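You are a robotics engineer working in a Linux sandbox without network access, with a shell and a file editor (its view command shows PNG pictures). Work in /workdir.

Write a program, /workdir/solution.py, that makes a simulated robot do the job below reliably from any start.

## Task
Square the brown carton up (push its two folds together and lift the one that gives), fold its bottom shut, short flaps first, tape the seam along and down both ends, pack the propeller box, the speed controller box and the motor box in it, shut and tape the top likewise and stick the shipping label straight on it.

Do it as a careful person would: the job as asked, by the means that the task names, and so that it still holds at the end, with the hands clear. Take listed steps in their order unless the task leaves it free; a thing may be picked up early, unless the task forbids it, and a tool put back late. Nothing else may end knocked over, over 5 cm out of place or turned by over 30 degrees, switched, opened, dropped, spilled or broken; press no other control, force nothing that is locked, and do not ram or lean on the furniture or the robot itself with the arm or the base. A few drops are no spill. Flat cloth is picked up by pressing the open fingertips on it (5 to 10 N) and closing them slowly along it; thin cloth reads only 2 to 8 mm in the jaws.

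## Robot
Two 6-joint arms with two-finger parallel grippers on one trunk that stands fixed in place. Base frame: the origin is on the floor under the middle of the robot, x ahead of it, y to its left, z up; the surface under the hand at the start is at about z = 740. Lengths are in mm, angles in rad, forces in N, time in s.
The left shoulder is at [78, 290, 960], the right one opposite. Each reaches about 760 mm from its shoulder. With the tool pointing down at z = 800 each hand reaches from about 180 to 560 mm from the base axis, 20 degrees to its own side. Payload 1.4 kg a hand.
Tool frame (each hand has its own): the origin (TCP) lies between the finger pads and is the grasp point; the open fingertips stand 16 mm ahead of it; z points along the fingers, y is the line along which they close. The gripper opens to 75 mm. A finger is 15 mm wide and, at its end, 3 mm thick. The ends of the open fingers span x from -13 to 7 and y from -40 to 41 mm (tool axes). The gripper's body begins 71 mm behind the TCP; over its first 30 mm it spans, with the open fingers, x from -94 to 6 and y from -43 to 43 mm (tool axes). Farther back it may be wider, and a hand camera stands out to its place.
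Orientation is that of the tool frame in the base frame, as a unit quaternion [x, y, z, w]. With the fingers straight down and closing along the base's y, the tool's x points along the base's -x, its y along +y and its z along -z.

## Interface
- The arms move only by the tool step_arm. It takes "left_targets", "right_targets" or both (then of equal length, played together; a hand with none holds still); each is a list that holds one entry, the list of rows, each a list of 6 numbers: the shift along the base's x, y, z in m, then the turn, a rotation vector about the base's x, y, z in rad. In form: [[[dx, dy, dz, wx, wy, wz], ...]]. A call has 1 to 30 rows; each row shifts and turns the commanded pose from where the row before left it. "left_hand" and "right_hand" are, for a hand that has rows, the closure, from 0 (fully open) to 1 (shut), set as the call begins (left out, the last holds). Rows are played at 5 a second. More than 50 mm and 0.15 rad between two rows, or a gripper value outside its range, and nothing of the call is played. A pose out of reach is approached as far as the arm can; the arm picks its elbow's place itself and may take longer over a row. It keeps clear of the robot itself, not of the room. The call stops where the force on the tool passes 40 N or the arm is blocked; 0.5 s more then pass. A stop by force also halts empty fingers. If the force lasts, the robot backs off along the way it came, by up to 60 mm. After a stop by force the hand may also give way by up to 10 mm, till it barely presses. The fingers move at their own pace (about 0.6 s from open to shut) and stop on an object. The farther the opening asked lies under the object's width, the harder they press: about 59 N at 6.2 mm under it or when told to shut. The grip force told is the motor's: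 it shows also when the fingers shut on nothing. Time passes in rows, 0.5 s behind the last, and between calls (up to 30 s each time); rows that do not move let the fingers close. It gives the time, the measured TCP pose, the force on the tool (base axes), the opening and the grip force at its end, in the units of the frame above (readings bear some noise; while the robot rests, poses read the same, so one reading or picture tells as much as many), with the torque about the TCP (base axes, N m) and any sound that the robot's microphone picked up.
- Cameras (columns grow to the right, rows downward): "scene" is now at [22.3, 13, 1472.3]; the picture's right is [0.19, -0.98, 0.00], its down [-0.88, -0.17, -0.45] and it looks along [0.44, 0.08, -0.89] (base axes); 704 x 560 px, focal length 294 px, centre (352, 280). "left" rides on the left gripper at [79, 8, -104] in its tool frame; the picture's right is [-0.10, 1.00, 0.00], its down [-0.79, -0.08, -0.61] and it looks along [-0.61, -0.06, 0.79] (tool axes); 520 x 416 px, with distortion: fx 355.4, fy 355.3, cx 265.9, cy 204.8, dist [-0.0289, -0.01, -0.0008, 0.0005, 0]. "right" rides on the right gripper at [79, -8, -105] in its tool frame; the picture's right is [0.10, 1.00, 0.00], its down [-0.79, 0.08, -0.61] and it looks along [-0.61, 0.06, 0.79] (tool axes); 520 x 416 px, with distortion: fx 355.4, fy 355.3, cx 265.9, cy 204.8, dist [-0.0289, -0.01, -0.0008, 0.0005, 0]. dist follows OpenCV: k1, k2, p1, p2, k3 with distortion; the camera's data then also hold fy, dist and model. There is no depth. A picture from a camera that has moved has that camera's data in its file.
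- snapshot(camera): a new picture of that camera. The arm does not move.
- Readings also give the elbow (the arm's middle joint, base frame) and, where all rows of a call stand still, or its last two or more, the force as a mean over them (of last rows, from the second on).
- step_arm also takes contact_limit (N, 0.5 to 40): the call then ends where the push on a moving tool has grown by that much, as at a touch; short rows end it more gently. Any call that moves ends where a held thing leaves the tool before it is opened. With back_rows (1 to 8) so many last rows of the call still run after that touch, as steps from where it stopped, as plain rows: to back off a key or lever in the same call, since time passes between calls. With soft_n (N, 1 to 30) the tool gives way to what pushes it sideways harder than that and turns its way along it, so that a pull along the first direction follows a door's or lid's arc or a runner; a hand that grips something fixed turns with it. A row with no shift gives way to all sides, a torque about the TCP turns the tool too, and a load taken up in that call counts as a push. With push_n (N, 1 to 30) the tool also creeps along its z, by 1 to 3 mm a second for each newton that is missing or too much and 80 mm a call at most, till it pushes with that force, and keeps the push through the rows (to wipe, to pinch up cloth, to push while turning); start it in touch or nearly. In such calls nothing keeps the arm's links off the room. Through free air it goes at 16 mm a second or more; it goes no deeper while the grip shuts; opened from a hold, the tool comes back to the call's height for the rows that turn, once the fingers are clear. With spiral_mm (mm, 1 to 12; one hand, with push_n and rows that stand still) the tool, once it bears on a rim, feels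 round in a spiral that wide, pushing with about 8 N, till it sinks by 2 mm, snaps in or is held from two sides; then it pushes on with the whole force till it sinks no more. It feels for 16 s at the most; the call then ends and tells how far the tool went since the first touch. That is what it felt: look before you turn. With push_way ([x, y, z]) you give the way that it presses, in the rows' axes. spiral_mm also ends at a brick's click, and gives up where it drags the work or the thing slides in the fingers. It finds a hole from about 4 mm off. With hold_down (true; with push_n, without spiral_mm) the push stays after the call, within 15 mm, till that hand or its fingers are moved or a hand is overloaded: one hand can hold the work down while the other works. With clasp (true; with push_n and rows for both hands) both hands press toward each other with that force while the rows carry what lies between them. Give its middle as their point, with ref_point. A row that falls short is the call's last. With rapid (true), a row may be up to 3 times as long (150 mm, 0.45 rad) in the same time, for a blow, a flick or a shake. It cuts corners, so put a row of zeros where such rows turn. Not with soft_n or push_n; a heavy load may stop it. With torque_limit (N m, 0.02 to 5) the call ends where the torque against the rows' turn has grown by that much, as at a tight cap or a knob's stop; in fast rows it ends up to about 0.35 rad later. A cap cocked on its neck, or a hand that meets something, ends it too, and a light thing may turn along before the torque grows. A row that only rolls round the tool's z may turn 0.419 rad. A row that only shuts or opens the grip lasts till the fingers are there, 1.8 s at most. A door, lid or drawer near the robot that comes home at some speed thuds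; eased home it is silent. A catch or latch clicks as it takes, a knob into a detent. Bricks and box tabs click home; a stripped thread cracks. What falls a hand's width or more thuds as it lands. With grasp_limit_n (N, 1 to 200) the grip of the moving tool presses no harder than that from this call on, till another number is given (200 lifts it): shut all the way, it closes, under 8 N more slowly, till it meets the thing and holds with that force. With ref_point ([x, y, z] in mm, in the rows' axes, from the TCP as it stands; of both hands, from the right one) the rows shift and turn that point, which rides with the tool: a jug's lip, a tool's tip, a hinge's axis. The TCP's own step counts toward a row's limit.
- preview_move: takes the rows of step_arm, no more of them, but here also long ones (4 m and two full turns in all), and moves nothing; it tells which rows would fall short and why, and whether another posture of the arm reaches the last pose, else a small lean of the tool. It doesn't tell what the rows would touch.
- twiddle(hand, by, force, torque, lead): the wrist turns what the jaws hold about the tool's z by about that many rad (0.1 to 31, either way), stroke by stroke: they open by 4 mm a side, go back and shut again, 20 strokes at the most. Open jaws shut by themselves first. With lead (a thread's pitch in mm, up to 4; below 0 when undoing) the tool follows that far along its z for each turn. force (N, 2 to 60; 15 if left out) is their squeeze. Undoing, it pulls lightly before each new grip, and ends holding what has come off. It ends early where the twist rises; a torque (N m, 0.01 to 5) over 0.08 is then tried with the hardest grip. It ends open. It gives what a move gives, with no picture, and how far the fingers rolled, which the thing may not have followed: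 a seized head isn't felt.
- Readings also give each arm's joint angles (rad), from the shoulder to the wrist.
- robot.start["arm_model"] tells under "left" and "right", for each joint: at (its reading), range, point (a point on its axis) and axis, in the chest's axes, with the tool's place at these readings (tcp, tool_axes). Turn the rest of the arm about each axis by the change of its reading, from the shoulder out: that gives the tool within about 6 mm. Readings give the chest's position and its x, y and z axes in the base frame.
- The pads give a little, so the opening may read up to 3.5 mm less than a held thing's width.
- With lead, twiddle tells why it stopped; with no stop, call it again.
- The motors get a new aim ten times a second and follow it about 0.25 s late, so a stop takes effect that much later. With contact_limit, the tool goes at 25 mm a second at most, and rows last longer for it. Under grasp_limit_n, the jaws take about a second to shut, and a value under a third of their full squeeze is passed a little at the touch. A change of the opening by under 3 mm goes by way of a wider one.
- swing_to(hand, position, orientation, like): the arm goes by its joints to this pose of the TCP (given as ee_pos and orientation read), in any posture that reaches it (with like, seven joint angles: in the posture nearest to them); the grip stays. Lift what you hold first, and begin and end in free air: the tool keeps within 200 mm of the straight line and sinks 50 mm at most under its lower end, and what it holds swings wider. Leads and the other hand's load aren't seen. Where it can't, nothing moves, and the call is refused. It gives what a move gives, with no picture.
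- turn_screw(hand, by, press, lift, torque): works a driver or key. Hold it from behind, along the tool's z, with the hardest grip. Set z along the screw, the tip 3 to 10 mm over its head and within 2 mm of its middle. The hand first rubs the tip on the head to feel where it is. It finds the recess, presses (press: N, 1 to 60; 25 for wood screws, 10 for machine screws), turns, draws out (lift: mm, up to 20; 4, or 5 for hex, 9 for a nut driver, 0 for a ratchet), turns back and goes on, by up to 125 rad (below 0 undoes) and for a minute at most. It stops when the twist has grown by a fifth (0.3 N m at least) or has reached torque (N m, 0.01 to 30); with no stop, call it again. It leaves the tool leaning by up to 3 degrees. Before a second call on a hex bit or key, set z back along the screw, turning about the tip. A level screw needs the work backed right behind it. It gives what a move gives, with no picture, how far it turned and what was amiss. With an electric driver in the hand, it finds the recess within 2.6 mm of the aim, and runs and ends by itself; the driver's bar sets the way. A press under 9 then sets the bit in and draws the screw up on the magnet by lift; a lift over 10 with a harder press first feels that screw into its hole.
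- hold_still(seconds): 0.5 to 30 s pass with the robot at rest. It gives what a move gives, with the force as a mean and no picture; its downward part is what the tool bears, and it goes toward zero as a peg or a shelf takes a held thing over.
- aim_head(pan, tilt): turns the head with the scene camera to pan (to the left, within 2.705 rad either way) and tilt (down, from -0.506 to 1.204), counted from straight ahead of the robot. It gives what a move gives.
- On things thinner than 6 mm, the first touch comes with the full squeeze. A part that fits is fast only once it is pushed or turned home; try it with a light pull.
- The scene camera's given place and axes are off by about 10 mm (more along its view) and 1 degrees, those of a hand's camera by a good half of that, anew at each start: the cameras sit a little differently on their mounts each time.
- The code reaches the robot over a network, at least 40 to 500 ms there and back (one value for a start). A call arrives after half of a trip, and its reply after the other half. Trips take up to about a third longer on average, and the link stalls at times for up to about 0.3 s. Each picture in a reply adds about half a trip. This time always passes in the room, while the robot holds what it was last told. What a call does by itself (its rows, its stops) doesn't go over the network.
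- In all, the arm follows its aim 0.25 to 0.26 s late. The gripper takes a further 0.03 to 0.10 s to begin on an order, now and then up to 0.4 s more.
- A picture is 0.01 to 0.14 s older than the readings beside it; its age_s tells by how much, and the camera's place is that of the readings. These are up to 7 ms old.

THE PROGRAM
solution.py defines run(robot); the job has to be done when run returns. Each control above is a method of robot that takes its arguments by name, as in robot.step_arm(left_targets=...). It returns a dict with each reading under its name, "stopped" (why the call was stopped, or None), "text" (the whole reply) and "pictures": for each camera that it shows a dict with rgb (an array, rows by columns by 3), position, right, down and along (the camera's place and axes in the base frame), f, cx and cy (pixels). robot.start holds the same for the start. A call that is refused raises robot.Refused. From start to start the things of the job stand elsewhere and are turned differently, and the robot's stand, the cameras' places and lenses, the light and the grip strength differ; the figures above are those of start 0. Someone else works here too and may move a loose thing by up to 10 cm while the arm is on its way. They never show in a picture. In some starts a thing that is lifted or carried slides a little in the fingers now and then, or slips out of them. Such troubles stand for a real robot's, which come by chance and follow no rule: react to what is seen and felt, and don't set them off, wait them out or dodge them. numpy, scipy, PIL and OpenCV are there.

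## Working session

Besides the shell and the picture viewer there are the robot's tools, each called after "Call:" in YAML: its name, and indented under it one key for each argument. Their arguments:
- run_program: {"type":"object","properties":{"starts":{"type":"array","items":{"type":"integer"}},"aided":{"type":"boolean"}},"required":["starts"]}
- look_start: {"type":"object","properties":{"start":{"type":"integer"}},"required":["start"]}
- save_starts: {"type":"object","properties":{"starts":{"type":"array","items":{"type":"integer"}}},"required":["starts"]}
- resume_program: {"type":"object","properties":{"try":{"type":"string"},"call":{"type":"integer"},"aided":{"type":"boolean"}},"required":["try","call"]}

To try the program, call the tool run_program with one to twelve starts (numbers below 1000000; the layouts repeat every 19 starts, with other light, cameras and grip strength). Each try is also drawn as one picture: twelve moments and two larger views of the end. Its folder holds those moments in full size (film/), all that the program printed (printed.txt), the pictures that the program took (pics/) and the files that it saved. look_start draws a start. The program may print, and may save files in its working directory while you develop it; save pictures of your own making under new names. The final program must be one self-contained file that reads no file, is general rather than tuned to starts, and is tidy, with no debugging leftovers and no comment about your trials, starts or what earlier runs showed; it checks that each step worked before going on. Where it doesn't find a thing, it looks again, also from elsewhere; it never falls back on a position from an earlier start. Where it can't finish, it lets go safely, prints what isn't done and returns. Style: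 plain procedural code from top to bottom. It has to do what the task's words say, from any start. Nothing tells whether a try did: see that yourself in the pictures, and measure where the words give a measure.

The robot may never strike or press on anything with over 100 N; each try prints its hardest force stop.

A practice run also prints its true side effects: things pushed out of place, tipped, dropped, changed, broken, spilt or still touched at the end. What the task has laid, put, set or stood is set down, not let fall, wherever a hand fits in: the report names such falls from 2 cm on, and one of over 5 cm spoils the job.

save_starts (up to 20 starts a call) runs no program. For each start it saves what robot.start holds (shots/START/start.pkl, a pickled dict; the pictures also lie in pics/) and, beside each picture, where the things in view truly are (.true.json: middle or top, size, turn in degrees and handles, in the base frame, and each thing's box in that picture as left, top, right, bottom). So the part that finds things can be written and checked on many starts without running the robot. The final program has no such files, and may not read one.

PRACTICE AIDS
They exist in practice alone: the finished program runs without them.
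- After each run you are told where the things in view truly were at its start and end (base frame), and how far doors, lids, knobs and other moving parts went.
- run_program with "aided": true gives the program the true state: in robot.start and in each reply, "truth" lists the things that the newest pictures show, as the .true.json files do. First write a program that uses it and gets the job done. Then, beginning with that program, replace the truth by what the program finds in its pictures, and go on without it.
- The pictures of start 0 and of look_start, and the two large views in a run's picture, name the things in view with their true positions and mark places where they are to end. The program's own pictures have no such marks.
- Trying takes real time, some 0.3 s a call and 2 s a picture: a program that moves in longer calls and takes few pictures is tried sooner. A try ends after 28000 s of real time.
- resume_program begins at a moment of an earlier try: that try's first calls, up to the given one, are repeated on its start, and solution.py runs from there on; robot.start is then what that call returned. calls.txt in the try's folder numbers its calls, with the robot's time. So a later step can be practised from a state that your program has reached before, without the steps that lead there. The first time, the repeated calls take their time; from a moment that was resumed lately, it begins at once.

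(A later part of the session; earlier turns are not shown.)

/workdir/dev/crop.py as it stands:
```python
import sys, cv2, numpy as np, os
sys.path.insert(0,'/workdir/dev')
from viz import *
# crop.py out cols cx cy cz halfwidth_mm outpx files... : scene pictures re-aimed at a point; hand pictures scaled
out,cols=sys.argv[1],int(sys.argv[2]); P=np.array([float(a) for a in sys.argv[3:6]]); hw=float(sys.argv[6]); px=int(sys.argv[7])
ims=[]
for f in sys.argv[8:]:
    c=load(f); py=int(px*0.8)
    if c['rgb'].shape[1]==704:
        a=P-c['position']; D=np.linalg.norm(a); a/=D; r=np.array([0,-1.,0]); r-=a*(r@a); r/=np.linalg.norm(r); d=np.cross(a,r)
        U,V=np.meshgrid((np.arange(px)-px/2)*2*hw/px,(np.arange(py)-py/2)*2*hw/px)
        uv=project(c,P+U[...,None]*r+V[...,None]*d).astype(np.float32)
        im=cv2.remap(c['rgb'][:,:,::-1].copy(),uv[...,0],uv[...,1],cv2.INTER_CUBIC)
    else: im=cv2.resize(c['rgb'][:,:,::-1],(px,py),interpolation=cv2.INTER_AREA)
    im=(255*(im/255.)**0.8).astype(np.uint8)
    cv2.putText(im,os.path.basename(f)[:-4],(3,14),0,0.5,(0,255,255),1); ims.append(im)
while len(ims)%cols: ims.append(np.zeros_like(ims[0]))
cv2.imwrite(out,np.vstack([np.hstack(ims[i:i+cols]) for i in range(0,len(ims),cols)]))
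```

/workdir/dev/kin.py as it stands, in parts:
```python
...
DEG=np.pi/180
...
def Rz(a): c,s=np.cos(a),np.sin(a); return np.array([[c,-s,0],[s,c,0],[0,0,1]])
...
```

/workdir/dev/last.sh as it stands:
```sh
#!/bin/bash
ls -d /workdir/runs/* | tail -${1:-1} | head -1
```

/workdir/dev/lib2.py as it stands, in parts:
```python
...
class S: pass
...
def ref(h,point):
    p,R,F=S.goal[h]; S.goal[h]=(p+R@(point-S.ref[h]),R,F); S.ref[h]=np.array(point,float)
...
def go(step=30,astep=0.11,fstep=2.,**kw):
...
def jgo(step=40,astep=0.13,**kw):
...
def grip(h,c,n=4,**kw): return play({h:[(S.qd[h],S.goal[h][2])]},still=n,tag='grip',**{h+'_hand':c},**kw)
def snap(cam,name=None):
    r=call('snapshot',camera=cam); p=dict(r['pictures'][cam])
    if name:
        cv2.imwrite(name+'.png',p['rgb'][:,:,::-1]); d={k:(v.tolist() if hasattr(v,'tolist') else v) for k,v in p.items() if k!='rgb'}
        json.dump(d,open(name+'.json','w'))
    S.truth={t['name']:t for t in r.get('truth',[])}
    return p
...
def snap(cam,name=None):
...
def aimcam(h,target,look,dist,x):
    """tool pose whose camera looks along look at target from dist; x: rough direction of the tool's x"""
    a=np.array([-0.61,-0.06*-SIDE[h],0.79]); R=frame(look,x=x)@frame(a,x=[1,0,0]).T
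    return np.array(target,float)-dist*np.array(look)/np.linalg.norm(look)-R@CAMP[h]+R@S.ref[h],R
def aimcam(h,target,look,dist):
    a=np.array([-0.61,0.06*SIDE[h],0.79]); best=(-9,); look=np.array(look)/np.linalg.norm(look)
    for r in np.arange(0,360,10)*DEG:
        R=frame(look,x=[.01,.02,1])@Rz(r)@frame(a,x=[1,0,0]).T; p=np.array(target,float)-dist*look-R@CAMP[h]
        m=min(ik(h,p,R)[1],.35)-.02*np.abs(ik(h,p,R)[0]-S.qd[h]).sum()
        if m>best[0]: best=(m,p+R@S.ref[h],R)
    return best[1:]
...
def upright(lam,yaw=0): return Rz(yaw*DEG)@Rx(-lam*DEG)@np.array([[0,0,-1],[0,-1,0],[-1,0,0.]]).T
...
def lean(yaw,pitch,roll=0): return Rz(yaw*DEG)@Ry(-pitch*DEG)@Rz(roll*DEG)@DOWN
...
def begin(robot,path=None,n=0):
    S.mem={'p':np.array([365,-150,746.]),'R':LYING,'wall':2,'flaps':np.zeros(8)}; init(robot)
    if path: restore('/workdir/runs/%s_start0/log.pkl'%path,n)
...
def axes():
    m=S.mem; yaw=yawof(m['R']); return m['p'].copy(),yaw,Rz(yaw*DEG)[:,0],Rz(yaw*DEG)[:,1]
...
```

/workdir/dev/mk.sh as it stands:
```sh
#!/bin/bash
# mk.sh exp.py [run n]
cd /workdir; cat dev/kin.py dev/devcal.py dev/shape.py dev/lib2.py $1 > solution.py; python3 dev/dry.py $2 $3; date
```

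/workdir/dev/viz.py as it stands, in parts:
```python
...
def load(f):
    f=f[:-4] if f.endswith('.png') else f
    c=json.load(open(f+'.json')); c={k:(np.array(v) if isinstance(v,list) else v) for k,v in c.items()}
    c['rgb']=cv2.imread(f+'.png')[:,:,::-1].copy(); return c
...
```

```bash
cd /workdir; cat $(dev/last.sh)/out.txt | cut -c1-130
```

```text
  1   295  l [ 398.  -84. 1018.] e [-4.4 -0.8 -6.5] [-0.4  0.9 -0.9] push [-0.7  1.2  1.2] w75 
  2   297  l [398. -84. 961.] e [-1.9 -1.7 -1.8] [-0.8  0.6 -0.7] push [-0.6  0.5  0.5] w75 
    C: [ 443.8 -130.7  859.1] yaw 44.4 up [  0.  -89.9   0.1] wall 89.6 flaps 36 86 42 86 2 -0? 1 0 res 0.7
  4   300  l [398. -84. 952.] e [ -6.1   3.6 -16. ] [ 0.9  1.8 -0.7] push [-1.5  1.7 -4.8] w68 
    C: [ 443.5 -131.2  859.1] yaw 44.3 up [  0.1 -89.9  -0. ] wall 89.7 flaps 57 88 60 87 2 -0? 1 0 res 0.6
  6   303  l [398. -84. 945.] e [ -7.2   3.  -15.5] [ 0.9  2.3 -1. ] push [-1.2  1.3 -6.4] w56 
    C: [ 443.5 -130.9  859. ] yaw 44.3 up [  0.1 -89.9  -0. ] wall 89.7 flaps 66 88 70 88 2 -0 1? 0 res 0.5
  8   305  l [398. -84. 937.] e [ -6.8   3.3 -12.4] [ 0.7  2.  -0.9] push [-0.9  0.9 -8.3] w45 
    C: [ 442.5 -131.8  859. ] yaw 44.3 up [  0. -90.   0.] wall 89.7 flaps 75 89 77 89 2 -0? 1? 0 res 0.4
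 10   308  l [398. -84. 928.] e [ -7.6   3.  -16.3] [ 0.8  2.1 -1. ] push [-1.5  1.9 -7.6] w38 
    C: [ 443.1 -131.2  858.9] yaw 44.3 up [  0.1 -89.9   0. ] wall 89.7 flaps 89 90 90 90 2 -0 1? 0 res 0.5
 12   311  l [398. -84. 914.] e [-6.4  3.  -2.4] [ 0.4  1.4 -0.8] push [  0.8  -1.  -12.5] w34 
    C: [ 442.6 -131.9  859. ] yaw 44.2 up [ -0. -90.   0.] wall 89.7 flaps 90 90 90 90 3 -0? 1? 0 res 0.4
 14   313  r [ 454. -541.  919.] e [ 1.3 -0.9  0.1] [ 0.1 -0.9 -0.7] push [ 0.   0.8 -0.6] w22 
 15   319  r [ 544. -236.  919.] e [ 2.6 -3.8 -4.6] [-0.8 -0.5  1. ] push [0.2 0.  1.5] w22 
 16   322  r [ 537. -229.  859.] e [ 0.1 -3.3 -0.3] [-0.6 -0.3  1. ] push [1.2 0.4 1.6] w22 
      at s -137.5 w -2.3 z -50.3
      at s -134.2 w -0.5 z -52.4
      at s -132.9 w -0.3 z -48.5
    C: [ 442.9 -131.9  859. ] yaw 44.4 up [ -0. -90.   0.] wall 89.6 flaps 90 90 90 90 2 -0? 1? 0 res 0.5
    gun true-est [-2.2 -2.2  0.9]
 21   330  r [ 527. -215.  860.] e [-0.3 -3.2 -6.6] [-0.1  0.6  0.8] push [1.3 0.8 1.2] w22 
 22   332  l [398. -84. 914.] e [-5.7  2.8 -2.4] [ 0.3  1.3 -0.7] push [  2.4  -2.6 -12.3] w34 
 22   332  r [ 526. -214.  860.] e [ 0.8 -4.2 -7.6] [-0.4  0.7  0.3] push [-2.5  4.7  1.8] w22 
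      at s -120.9 w 0.1 z -56.6
      HEARD rip, rip
 23   335  r [ 526. -214.  904.] e [  0.2  -4.1 -12.4] [-0.5  0.9  0.5] push [-2.6  4.4  2.4] w22 
      at s -120.4 w -0.2 z -17.4
 24   339  l [398. -84. 914.] e [-6.   3.5 -3.3] [ 0.4  1.3 -0.7] push [  0.6  -0.7 -12.1] w34 
 24   339  r [ 512. -199.  922.] e [ 3.8 -4.2 -2.9] [-0.7 -0.6  0.9] push [0.3 0.6 0.6] w22 
      at s -102.0 w 2.3 z 10.1
      at s -101.4 w 0.4 z 9.7
      at s -93.2 w -0.6 z 10.1
      HEARD rip
 28   347  r [ 506. -195.  922.] e [-4.3 -0.9 -3.5] [0.1 1.1 0.7] push [ 0.1  1.4 -6.6] w22 
      at s -87.1 w -2.9 z 10.0
    C: [ 443.3 -132.   859. ] yaw 44.4 up [  0.1 -89.8   0.1] wall 89.6 flaps 90 90 90 90 2 -0? 1? 0 res 0.5
      HEARD rip
 30   351  r [ 487. -177.  922.] e [-7.3  0.4 -3.4] [0.4 1.5 1.1] push [ 0.7  2.2 -8.1] w22 
      at s -58.0 w -4.2 z 10.2
      HEARD rip
 31   353  r [ 466. -155.  922.] e [-4.1 -1.  -3. ] [-0.1  0.6  1.1] push [ 0.5  2.1 -8.3] w22 
      at s -31.3 w -2.9 z 10.6
    C: [ 443.6 -131.8  859. ] yaw 44.3 up [  0.  -89.9   0.1] wall 89.5 flaps 90 90 90 90 2 -0? 1? 0 res 0.5
 33   357  l [398. -84. 914.] e [-1.  -1.5  1.1] [-1.  -0.  -0.4] push [-0.5  0.4 -0.1] w34 
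 34   359  l [398. -84. 939.] e [-2.2  0.8 -9.4] [ 0.1  1.1 -0.5] push [-1.4  1.3  2.4] w34 
    C: [ 443.6 -131.7  859. ] yaw 44.3 up [  0.  -89.9   0.1] wall 89.5 flaps 90 90 90 90 2 -0? 1? 0 res 0.5
 36   361  l [402. -48. 984.] e [-1.   0.2 -4.9] [-0.6  0.8 -0.1] push [-1.2  0.5  1. ] w34 
 37   364  l [442. -48. 949.] e [-0.9  1.8 -5.4] [ 0.7  0.8 -0.1] push [ 0.4 -0.6  0.5] w0 
 38   367  l [442. -48. 910.] e [ 1.6 -5.8 13.6] [-2.5 -1.2 -1.7] push [ 0.7 -0.8 -2.7] w0 
 39   369  l [442. -48. 909.] e [ 2.6 -7.7 12.3] [-3.2 -1.7 -2.1] push [  0.3  -0.3 -13.8] w0 
    C: [ 443.6 -131.8  859. ] yaw 44.3 up [  0.  -89.9   0.1] wall 89.5 flaps 90 90 90 90 2 -0? 1? 0 res 0.5
      HEARD rip
 41   372  r [ 446. -134.  922.] e [-5.6  0.1 -3.2] [-0.2  0.9  1.1] push [ 0.5  1.7 -8.2] w22 
      at s 0.5 w -3.2 z 10.3
      HEARD rip
 42   375  r [ 418. -105.  922.] e [-5.3  0.9 -2.8] [0.  1.  1.2] push [-0.8  1.1 -6.5] w22 
      at s 41.0 w -2.4 z 10.7
      HEARD rip
 43   378  r [397. -84. 922.] e [-2.2  3.  -3.6] [0.1 0.8 0.7] push [-2.9 -0.  -4.5] w22 
      at s 70.3 w 1.2 z 9.9
      HEARD rip
 44   381  r [377. -64. 922.] e [-0.2 -4.2 -3.3] [-0.6  0.5 -0.7] push [-1.3  0.3 -5.6] w22 
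      at s 91.7 w -2.4 z 10.2
    C: [ 443.7 -131.5  859. ] yaw 44.3 up [  0.  -89.9  -0. ] wall 89.5 flaps 90 90 90 90 2 -0? 1? 0 res 0.5
 46   386  r [357. -44. 899.] e [-1.2 -2.7 -2.9] [-0.9  0.7 -0. ] push [-0.3  0.6  1.5] w22 
      at s 121.8 w -2.7 z -12.9
      at s 119.3 w -0.2 z -11.7
      HEARD rip
 48   390  l [442. -48. 909.] e [ 3.7 -8.  11.7] [-3.2 -1.9 -2. ] push [ -1.7   1.7 -13.8] w0 
 48   390  r [364. -48. 901.] e [-2.3 -0.2 -4. ] [-1.1  0.9  0.6] push [ 4.3 -3.5  0.3] w22 
      at s 117.0 w 0.4 z -11.7
    C: [ 443.8 -131.5  859. ] yaw 44.4 up [ -0.  -89.9  -0.1] wall 89.5 flaps 90 90 90 90 2 -0 1? 0 res 0.6
 50   393  r [364. -48. 891.] e [-2.2  0.1 -3.6] [-1.   0.9  0.4] push [ 4.4 -3.4  0.8] w22 
      at s 117.1 w 0.7 z -21.3
    C: [ 443.8 -131.7  859. ] yaw 44.4 up [ -0.  -89.9  -0. ] wall 89.5 flaps 90 90 90 90 2 -0 1? 0 res 0.5
      HEARD rip
 52   396  r [364. -48. 876.] e [-2.   0.3 -3.3] [-0.8  0.9  0.4] push [ 4.2 -3.5  0.8] w22 
      at s 117.2 w 0.9 z -35.9
    C: [ 443.9 -131.7  859. ] yaw 44.5 up [ -0. -90.   0.] wall 89.5 flaps 90 90 90 90 2 -0 1? 0 res 0.5
      HEARD rip
 54   398  r [364. -48. 861.] e [-2.  -0.5 -3.9] [-0.8  0.8  0.3] push [ 4.1 -3.5  0.8] w22 
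      at s 116.6 w 0.5 z -51.6
    C: [ 443.9 -131.7  859. ] yaw 44.5 up [ -0. -90.   0.] wall 89.6 flaps 90 90 90 90 2 -0 1? 0 res 0.5
 56   401  r [364. -48. 861.] e [-2.7 -2.4 -3. ] [-0.2  0.7 -0.3] push [ 3.6 -2.4  0.6] w22 
      at s 115.7 w -1.5 z -50.7
      HEARD snap
 57   403  r [364. -48. 861.] e [-3.5 -1.6 -2.4] [-0.1  0.9 -0.2] push [ 3.4 -2.5  0.7] w22 
      at s 116.9 w -1.5 z -50.1
 58   406  r [364. -48. 861.] e [-4.9  1.  -1.3] [0.6 0.9 0.1] push [ 3.3 -2.8  0.4] w22 
      at s 119.7 w -0.6 z -48.9
 59   410  l [442. -48. 909.] e [ 3.6 -8.2 12. ] [-3.3 -1.9 -2.1] push [  0.1  -0.1 -13.7] w0 
 59   410  r [334. -17. 941.] e [-1.6 -3.  -6.3] [-0.3  0.9  0. ] push [-1.9 -0.2  2.5] w22 
    C: [ 445.  -130.9  859. ] yaw 44.6 up [  0.  -89.9  -0. ] wall 89.6 flaps 90 90 90 90 1 -0 1? 0 res 0.5
```

View /workdir/runs/040_start0/film.png

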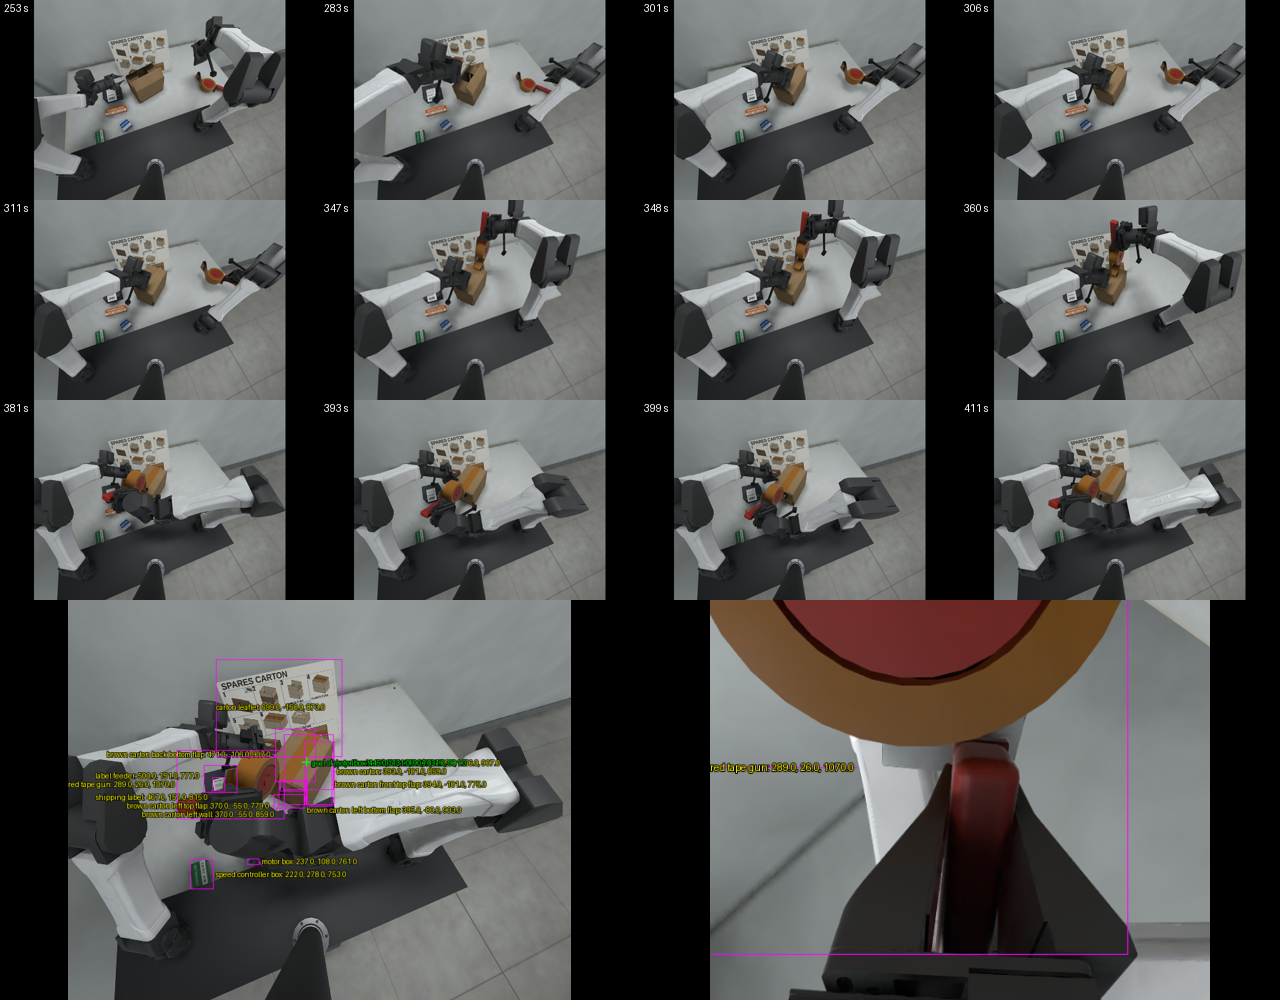

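```bash
cd /workdir
cat > dev/e25.py <<'E'
def run(robot):
    begin(robot,'040',60); m=S.mem; c,yaw,W,L=axes()
    p,R,F=S.goal['left']; go(left=(p,R,ZERO)); go(left=(p+[0,10,50],),step=10)
    go(right=(np.r_[(c+40*L)[:2],990],upright(20,yaw)@S.Rg)); jgo(right=([454,-541,900],Rz(40*DEG)@S.Rg))
    ref('left',ZERO); go(left=(p+[-30,90,120],),left_hand=0)
    jgo(left=aimcam('left',c+[0,0,50],[.2,-.25,-1],260),still=4); snap('left','t0')
    jgo(left=aimcam('left',c+100*L+[0,0,30],-L*.8-[0,0,.55],250),still=4); snap('left','t1')
    jgo(left=([330,250,1020],lean(0,20))); snap('scene','s0')
    go(right=([454,-541,771],),step=10,still=3); S.load['right']=(0,ZERO); go(right=(None,),still=2); grip('right',.3); ref('right',ZERO); go(right=(S.goal['right'][0]+[0,0,110],),right_hand=0)
    jgo(right=aimcam('right',c-100*L+[0,0,30],L*.5+W*.5-[0,0,.6],240),still=4); snap('right','t2'); snap('scene','s1')
E
dev/mk.sh dev/e25.py 040 60
```

```text
call 13 {('r', 'table'): (7, 'roll')}
time 49
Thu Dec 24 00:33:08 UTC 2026
```

Call:
resume_program:
  try: "040_start0"
  call: 199
  aided: true

```text
start 0: the program ran to its end; ended at 464 s after 20 calls; force stops 0; side effects: none; picture: runs/041_start0/film.png
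truly, at the start (base frame, mm): brown carton middle [365.0, -80.0, 742.0], turned -90.0 degrees; propeller box middle [365.0, 155.0, 754.0], turned -93.0 degrees; brown carton inside top [323.0, -80.0, 813.0], turned -90.0 degrees; speed controller box middle [222.0, 278.0, 753.0], turned 2.0 degrees; motor box middle [237.0, 108.0, 761.0], turned -65.0 degrees; shipping label middle [468.0, 150.0, 815.0], turned -90.0 degrees; brown carton left bottom flap middle [285.0, -45.0, 748.0], turned to 0.0 degrees (shut 90.0, open 0.0); brown carton left wall middle [365.0, -45.0, 748.0], turned to 2.0 degrees (shut 90.0, open 0.0); brown carton front bottom flap middle [281.0, -80.0, 742.0], turned to 0.0 degrees (shut 90.0, open 0.0); brown carton left top flap middle [445.0, -45.0, 748.0], turned to 0.0 degrees (shut 90.0, open 0.0); brown carton front top flap middle [449.0, -80.0, 742.0], turned to 0.0 degrees (shut 90.0, open 0.0); brown carton back bottom flap middle [281.0, -220.0, 751.0], turned to 0.0 degrees (shut 90.0, open 0.0); brown carton back wall middle [365.0, -220.0, 751.0], turned to 178.0 degrees (shut 90.0, open 0.0); brown carton back top flap middle [449.0, -220.0, 751.0], turned to 0.0 degrees (shut 90.0, open 0.0); label feeder middle [501.0, 150.0, 777.0], turned -90.0 degrees; carton leaflet middle [699.0, -150.0, 873.0], turned -90.0 degrees
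truly, at the end (base frame, mm): brown carton middle [395.0, -180.0, 859.0], turned -45.0 degrees; propeller box middle [365.0, 155.0, 754.0], turned -93.0 degrees; brown carton inside top [446.0, -129.0, 901.0], turned -45.0 degrees; speed controller box middle [222.0, 278.0, 753.0], turned 2.0 degrees; motor box middle [237.0, 108.0, 761.0], turned -65.0 degrees; shipping label middle [467.0, 151.0, 815.0], turned -91.0 degrees; brown carton right bottom flap middle [496.0, -180.0, 903.0], turned to 89.9 degrees (shut 90.0, open 0.0); brown carton right wall middle [521.0, -206.0, 859.0], turned to 89.6 degrees (shut 90.0, open 0.0); brown carton front bottom flap middle [420.0, -155.0, 907.0], turned to 90.2 degrees (shut 90.0, open 0.0); brown carton right top flap middle [521.0, -206.0, 779.0], turned to -0.0 degrees (shut 90.0, open 0.0); brown carton back bottom flap middle [473.0, -104.0, 907.0], turned to 90.2 degrees (shut 90.0, open 0.0); brown carton back wall middle [498.0, -79.0, 859.0], turned to 90.4 degrees (shut 90.0, open 0.0); brown carton front top flap middle [396.0, -179.0, 775.0], turned to 1.4 degrees (shut 90.0, open 0.0); brown carton left bottom flap middle [396.0, -79.0, 903.0], turned to 89.9 degrees (shut 90.0, open 0.0); carton leaflet middle [699.0, -150.0, 873.0], turned -90.0 degrees; brown carton back top flap middle [497.0, -80.0, 775.0], turned to 1.7 degrees (shut 90.0, open 0.0)
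truly, parts that move: brown carton left bottom flap turns from 90 (shut) to 0 (open) degrees: 0 at the start, 0 to 90 on the way, 89.9 at the end; brown carton left wall turns from 90 (shut) to 0 (open) degrees: 2 at the start, 2 to 89.7 on the way, 89.6 at the end; brown carton front bottom flap turns from 90 (shut) to 0 (open) degrees: 0 at the start, 0 to 90.3 on the way, 90.2 at the end; brown carton left top flap turns from 90 (shut) to 0 (open) degrees: 0 at the start, 0 to 0 on the way, 0 at the end; brown carton front top flap turns from 90 (shut) to 0 (open) degrees: 0 at the start, 0 to 2.6 on the way, 1.4 at the end; brown carton back bottom flap turns from 90 (shut) to 0 (open) degrees: 0 at the start, 0 to 90.4 on the way, 90.2 at the end; brown carton back wall turns from 90 (shut) to 0 (open) degrees: 178 at the start, 90.3 to 178 on the way, 90.4 at the end; brown carton back top flap turns from 90 (shut) to 0 (open) degrees: 0 at the start, 0 to 2.2 on the way, 1.7 at the end
```

```bash
cd /workdir; d=$(dev/last.sh); cat $d/out.txt | cut -c1-130; cd $d; python3 /workdir/dev/crop.py /tmp/a.png 2 443 -132 890 190 620 t0.png t1.png t2.png s1.png
```

```text
  1   413  l [442. -48. 909.] e [ 6.2 -8.  14. ] [-3.3 -2.5 -1.7] push [-0.4  0.1 -2.9] w0 
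  2   415  l [442. -38. 959.] e [-6.4 -1.9 -7. ] [-0.7  1.9 -1.6] push [ 1.2 -0.7 -0.6] w0 
  3   418  r [ 416. -103.  990.] e [ 1.4 -4.5 -4.2] [-0.2  0.7 -0.3] push [-2.3  0.5  2.2] w22 
  5   426  r [ 454. -541.  900.] e [-1.5 -2.2 -1.5] [ 0.3 -0.5 -0.6] push [ 1.3  1.1 -1. ] w22 
  6   428  l [ 412.   42. 1029.] e [-1.5  0.2 -5.1] [ 0.5  0.8 -0.5] push [ 0.5 -0.   0.8] w75 
  7   433  l [ 420. -100. 1032.] e [-1.7 -2.9 -1.6] [-0.6 -0.2  0.7] push [ 1.5 -0.2 -0.6] w75 
  9   438  l [305.  10. 956.] e [ 0.3  0.8 -7.7] [-0.3  1.   1.1] push [-1.9 -0.3  3.9] w75 
 11   442  l [ 330.  250. 1020.] e [-4.1 -0.1 -4.2] [-1.   0.6  0.5] push [-0.5 -0.7  2.1] w75 
 13   447  r [ 454. -541.  771.] e [ 6.1 -2.8 21.6] [ 0.9 -4.  -1. ] push [ 2.   1.5 -3.7] w22 
 14   448  r [ 454. -541.  771.] e [ 6.4 -4.1 18.3] [ 0.6 -4.3 -1. ] push [ 2.   1.7 -3.5] w22 
 15   450 grip r [ 454. -541.  771.] e [-1.9 -5.3 -2.4] [-0.4 -1.  -0.7] push [ 1.9  1.7 -1.4] w53 
 16   453  r [ 295. -632.  879.] e [-2.4 -3.4 -4.9] [ 0.2 -0.7 -0.7] push [ 1.4  1.6 -1.5] w75 
 18   462  r [ 513. -287.  958.] e [-2.2 -1.7 -5.4] [-1.6  1.7  0.7] push [ 0.7 -0.4  0.9] w75 
```

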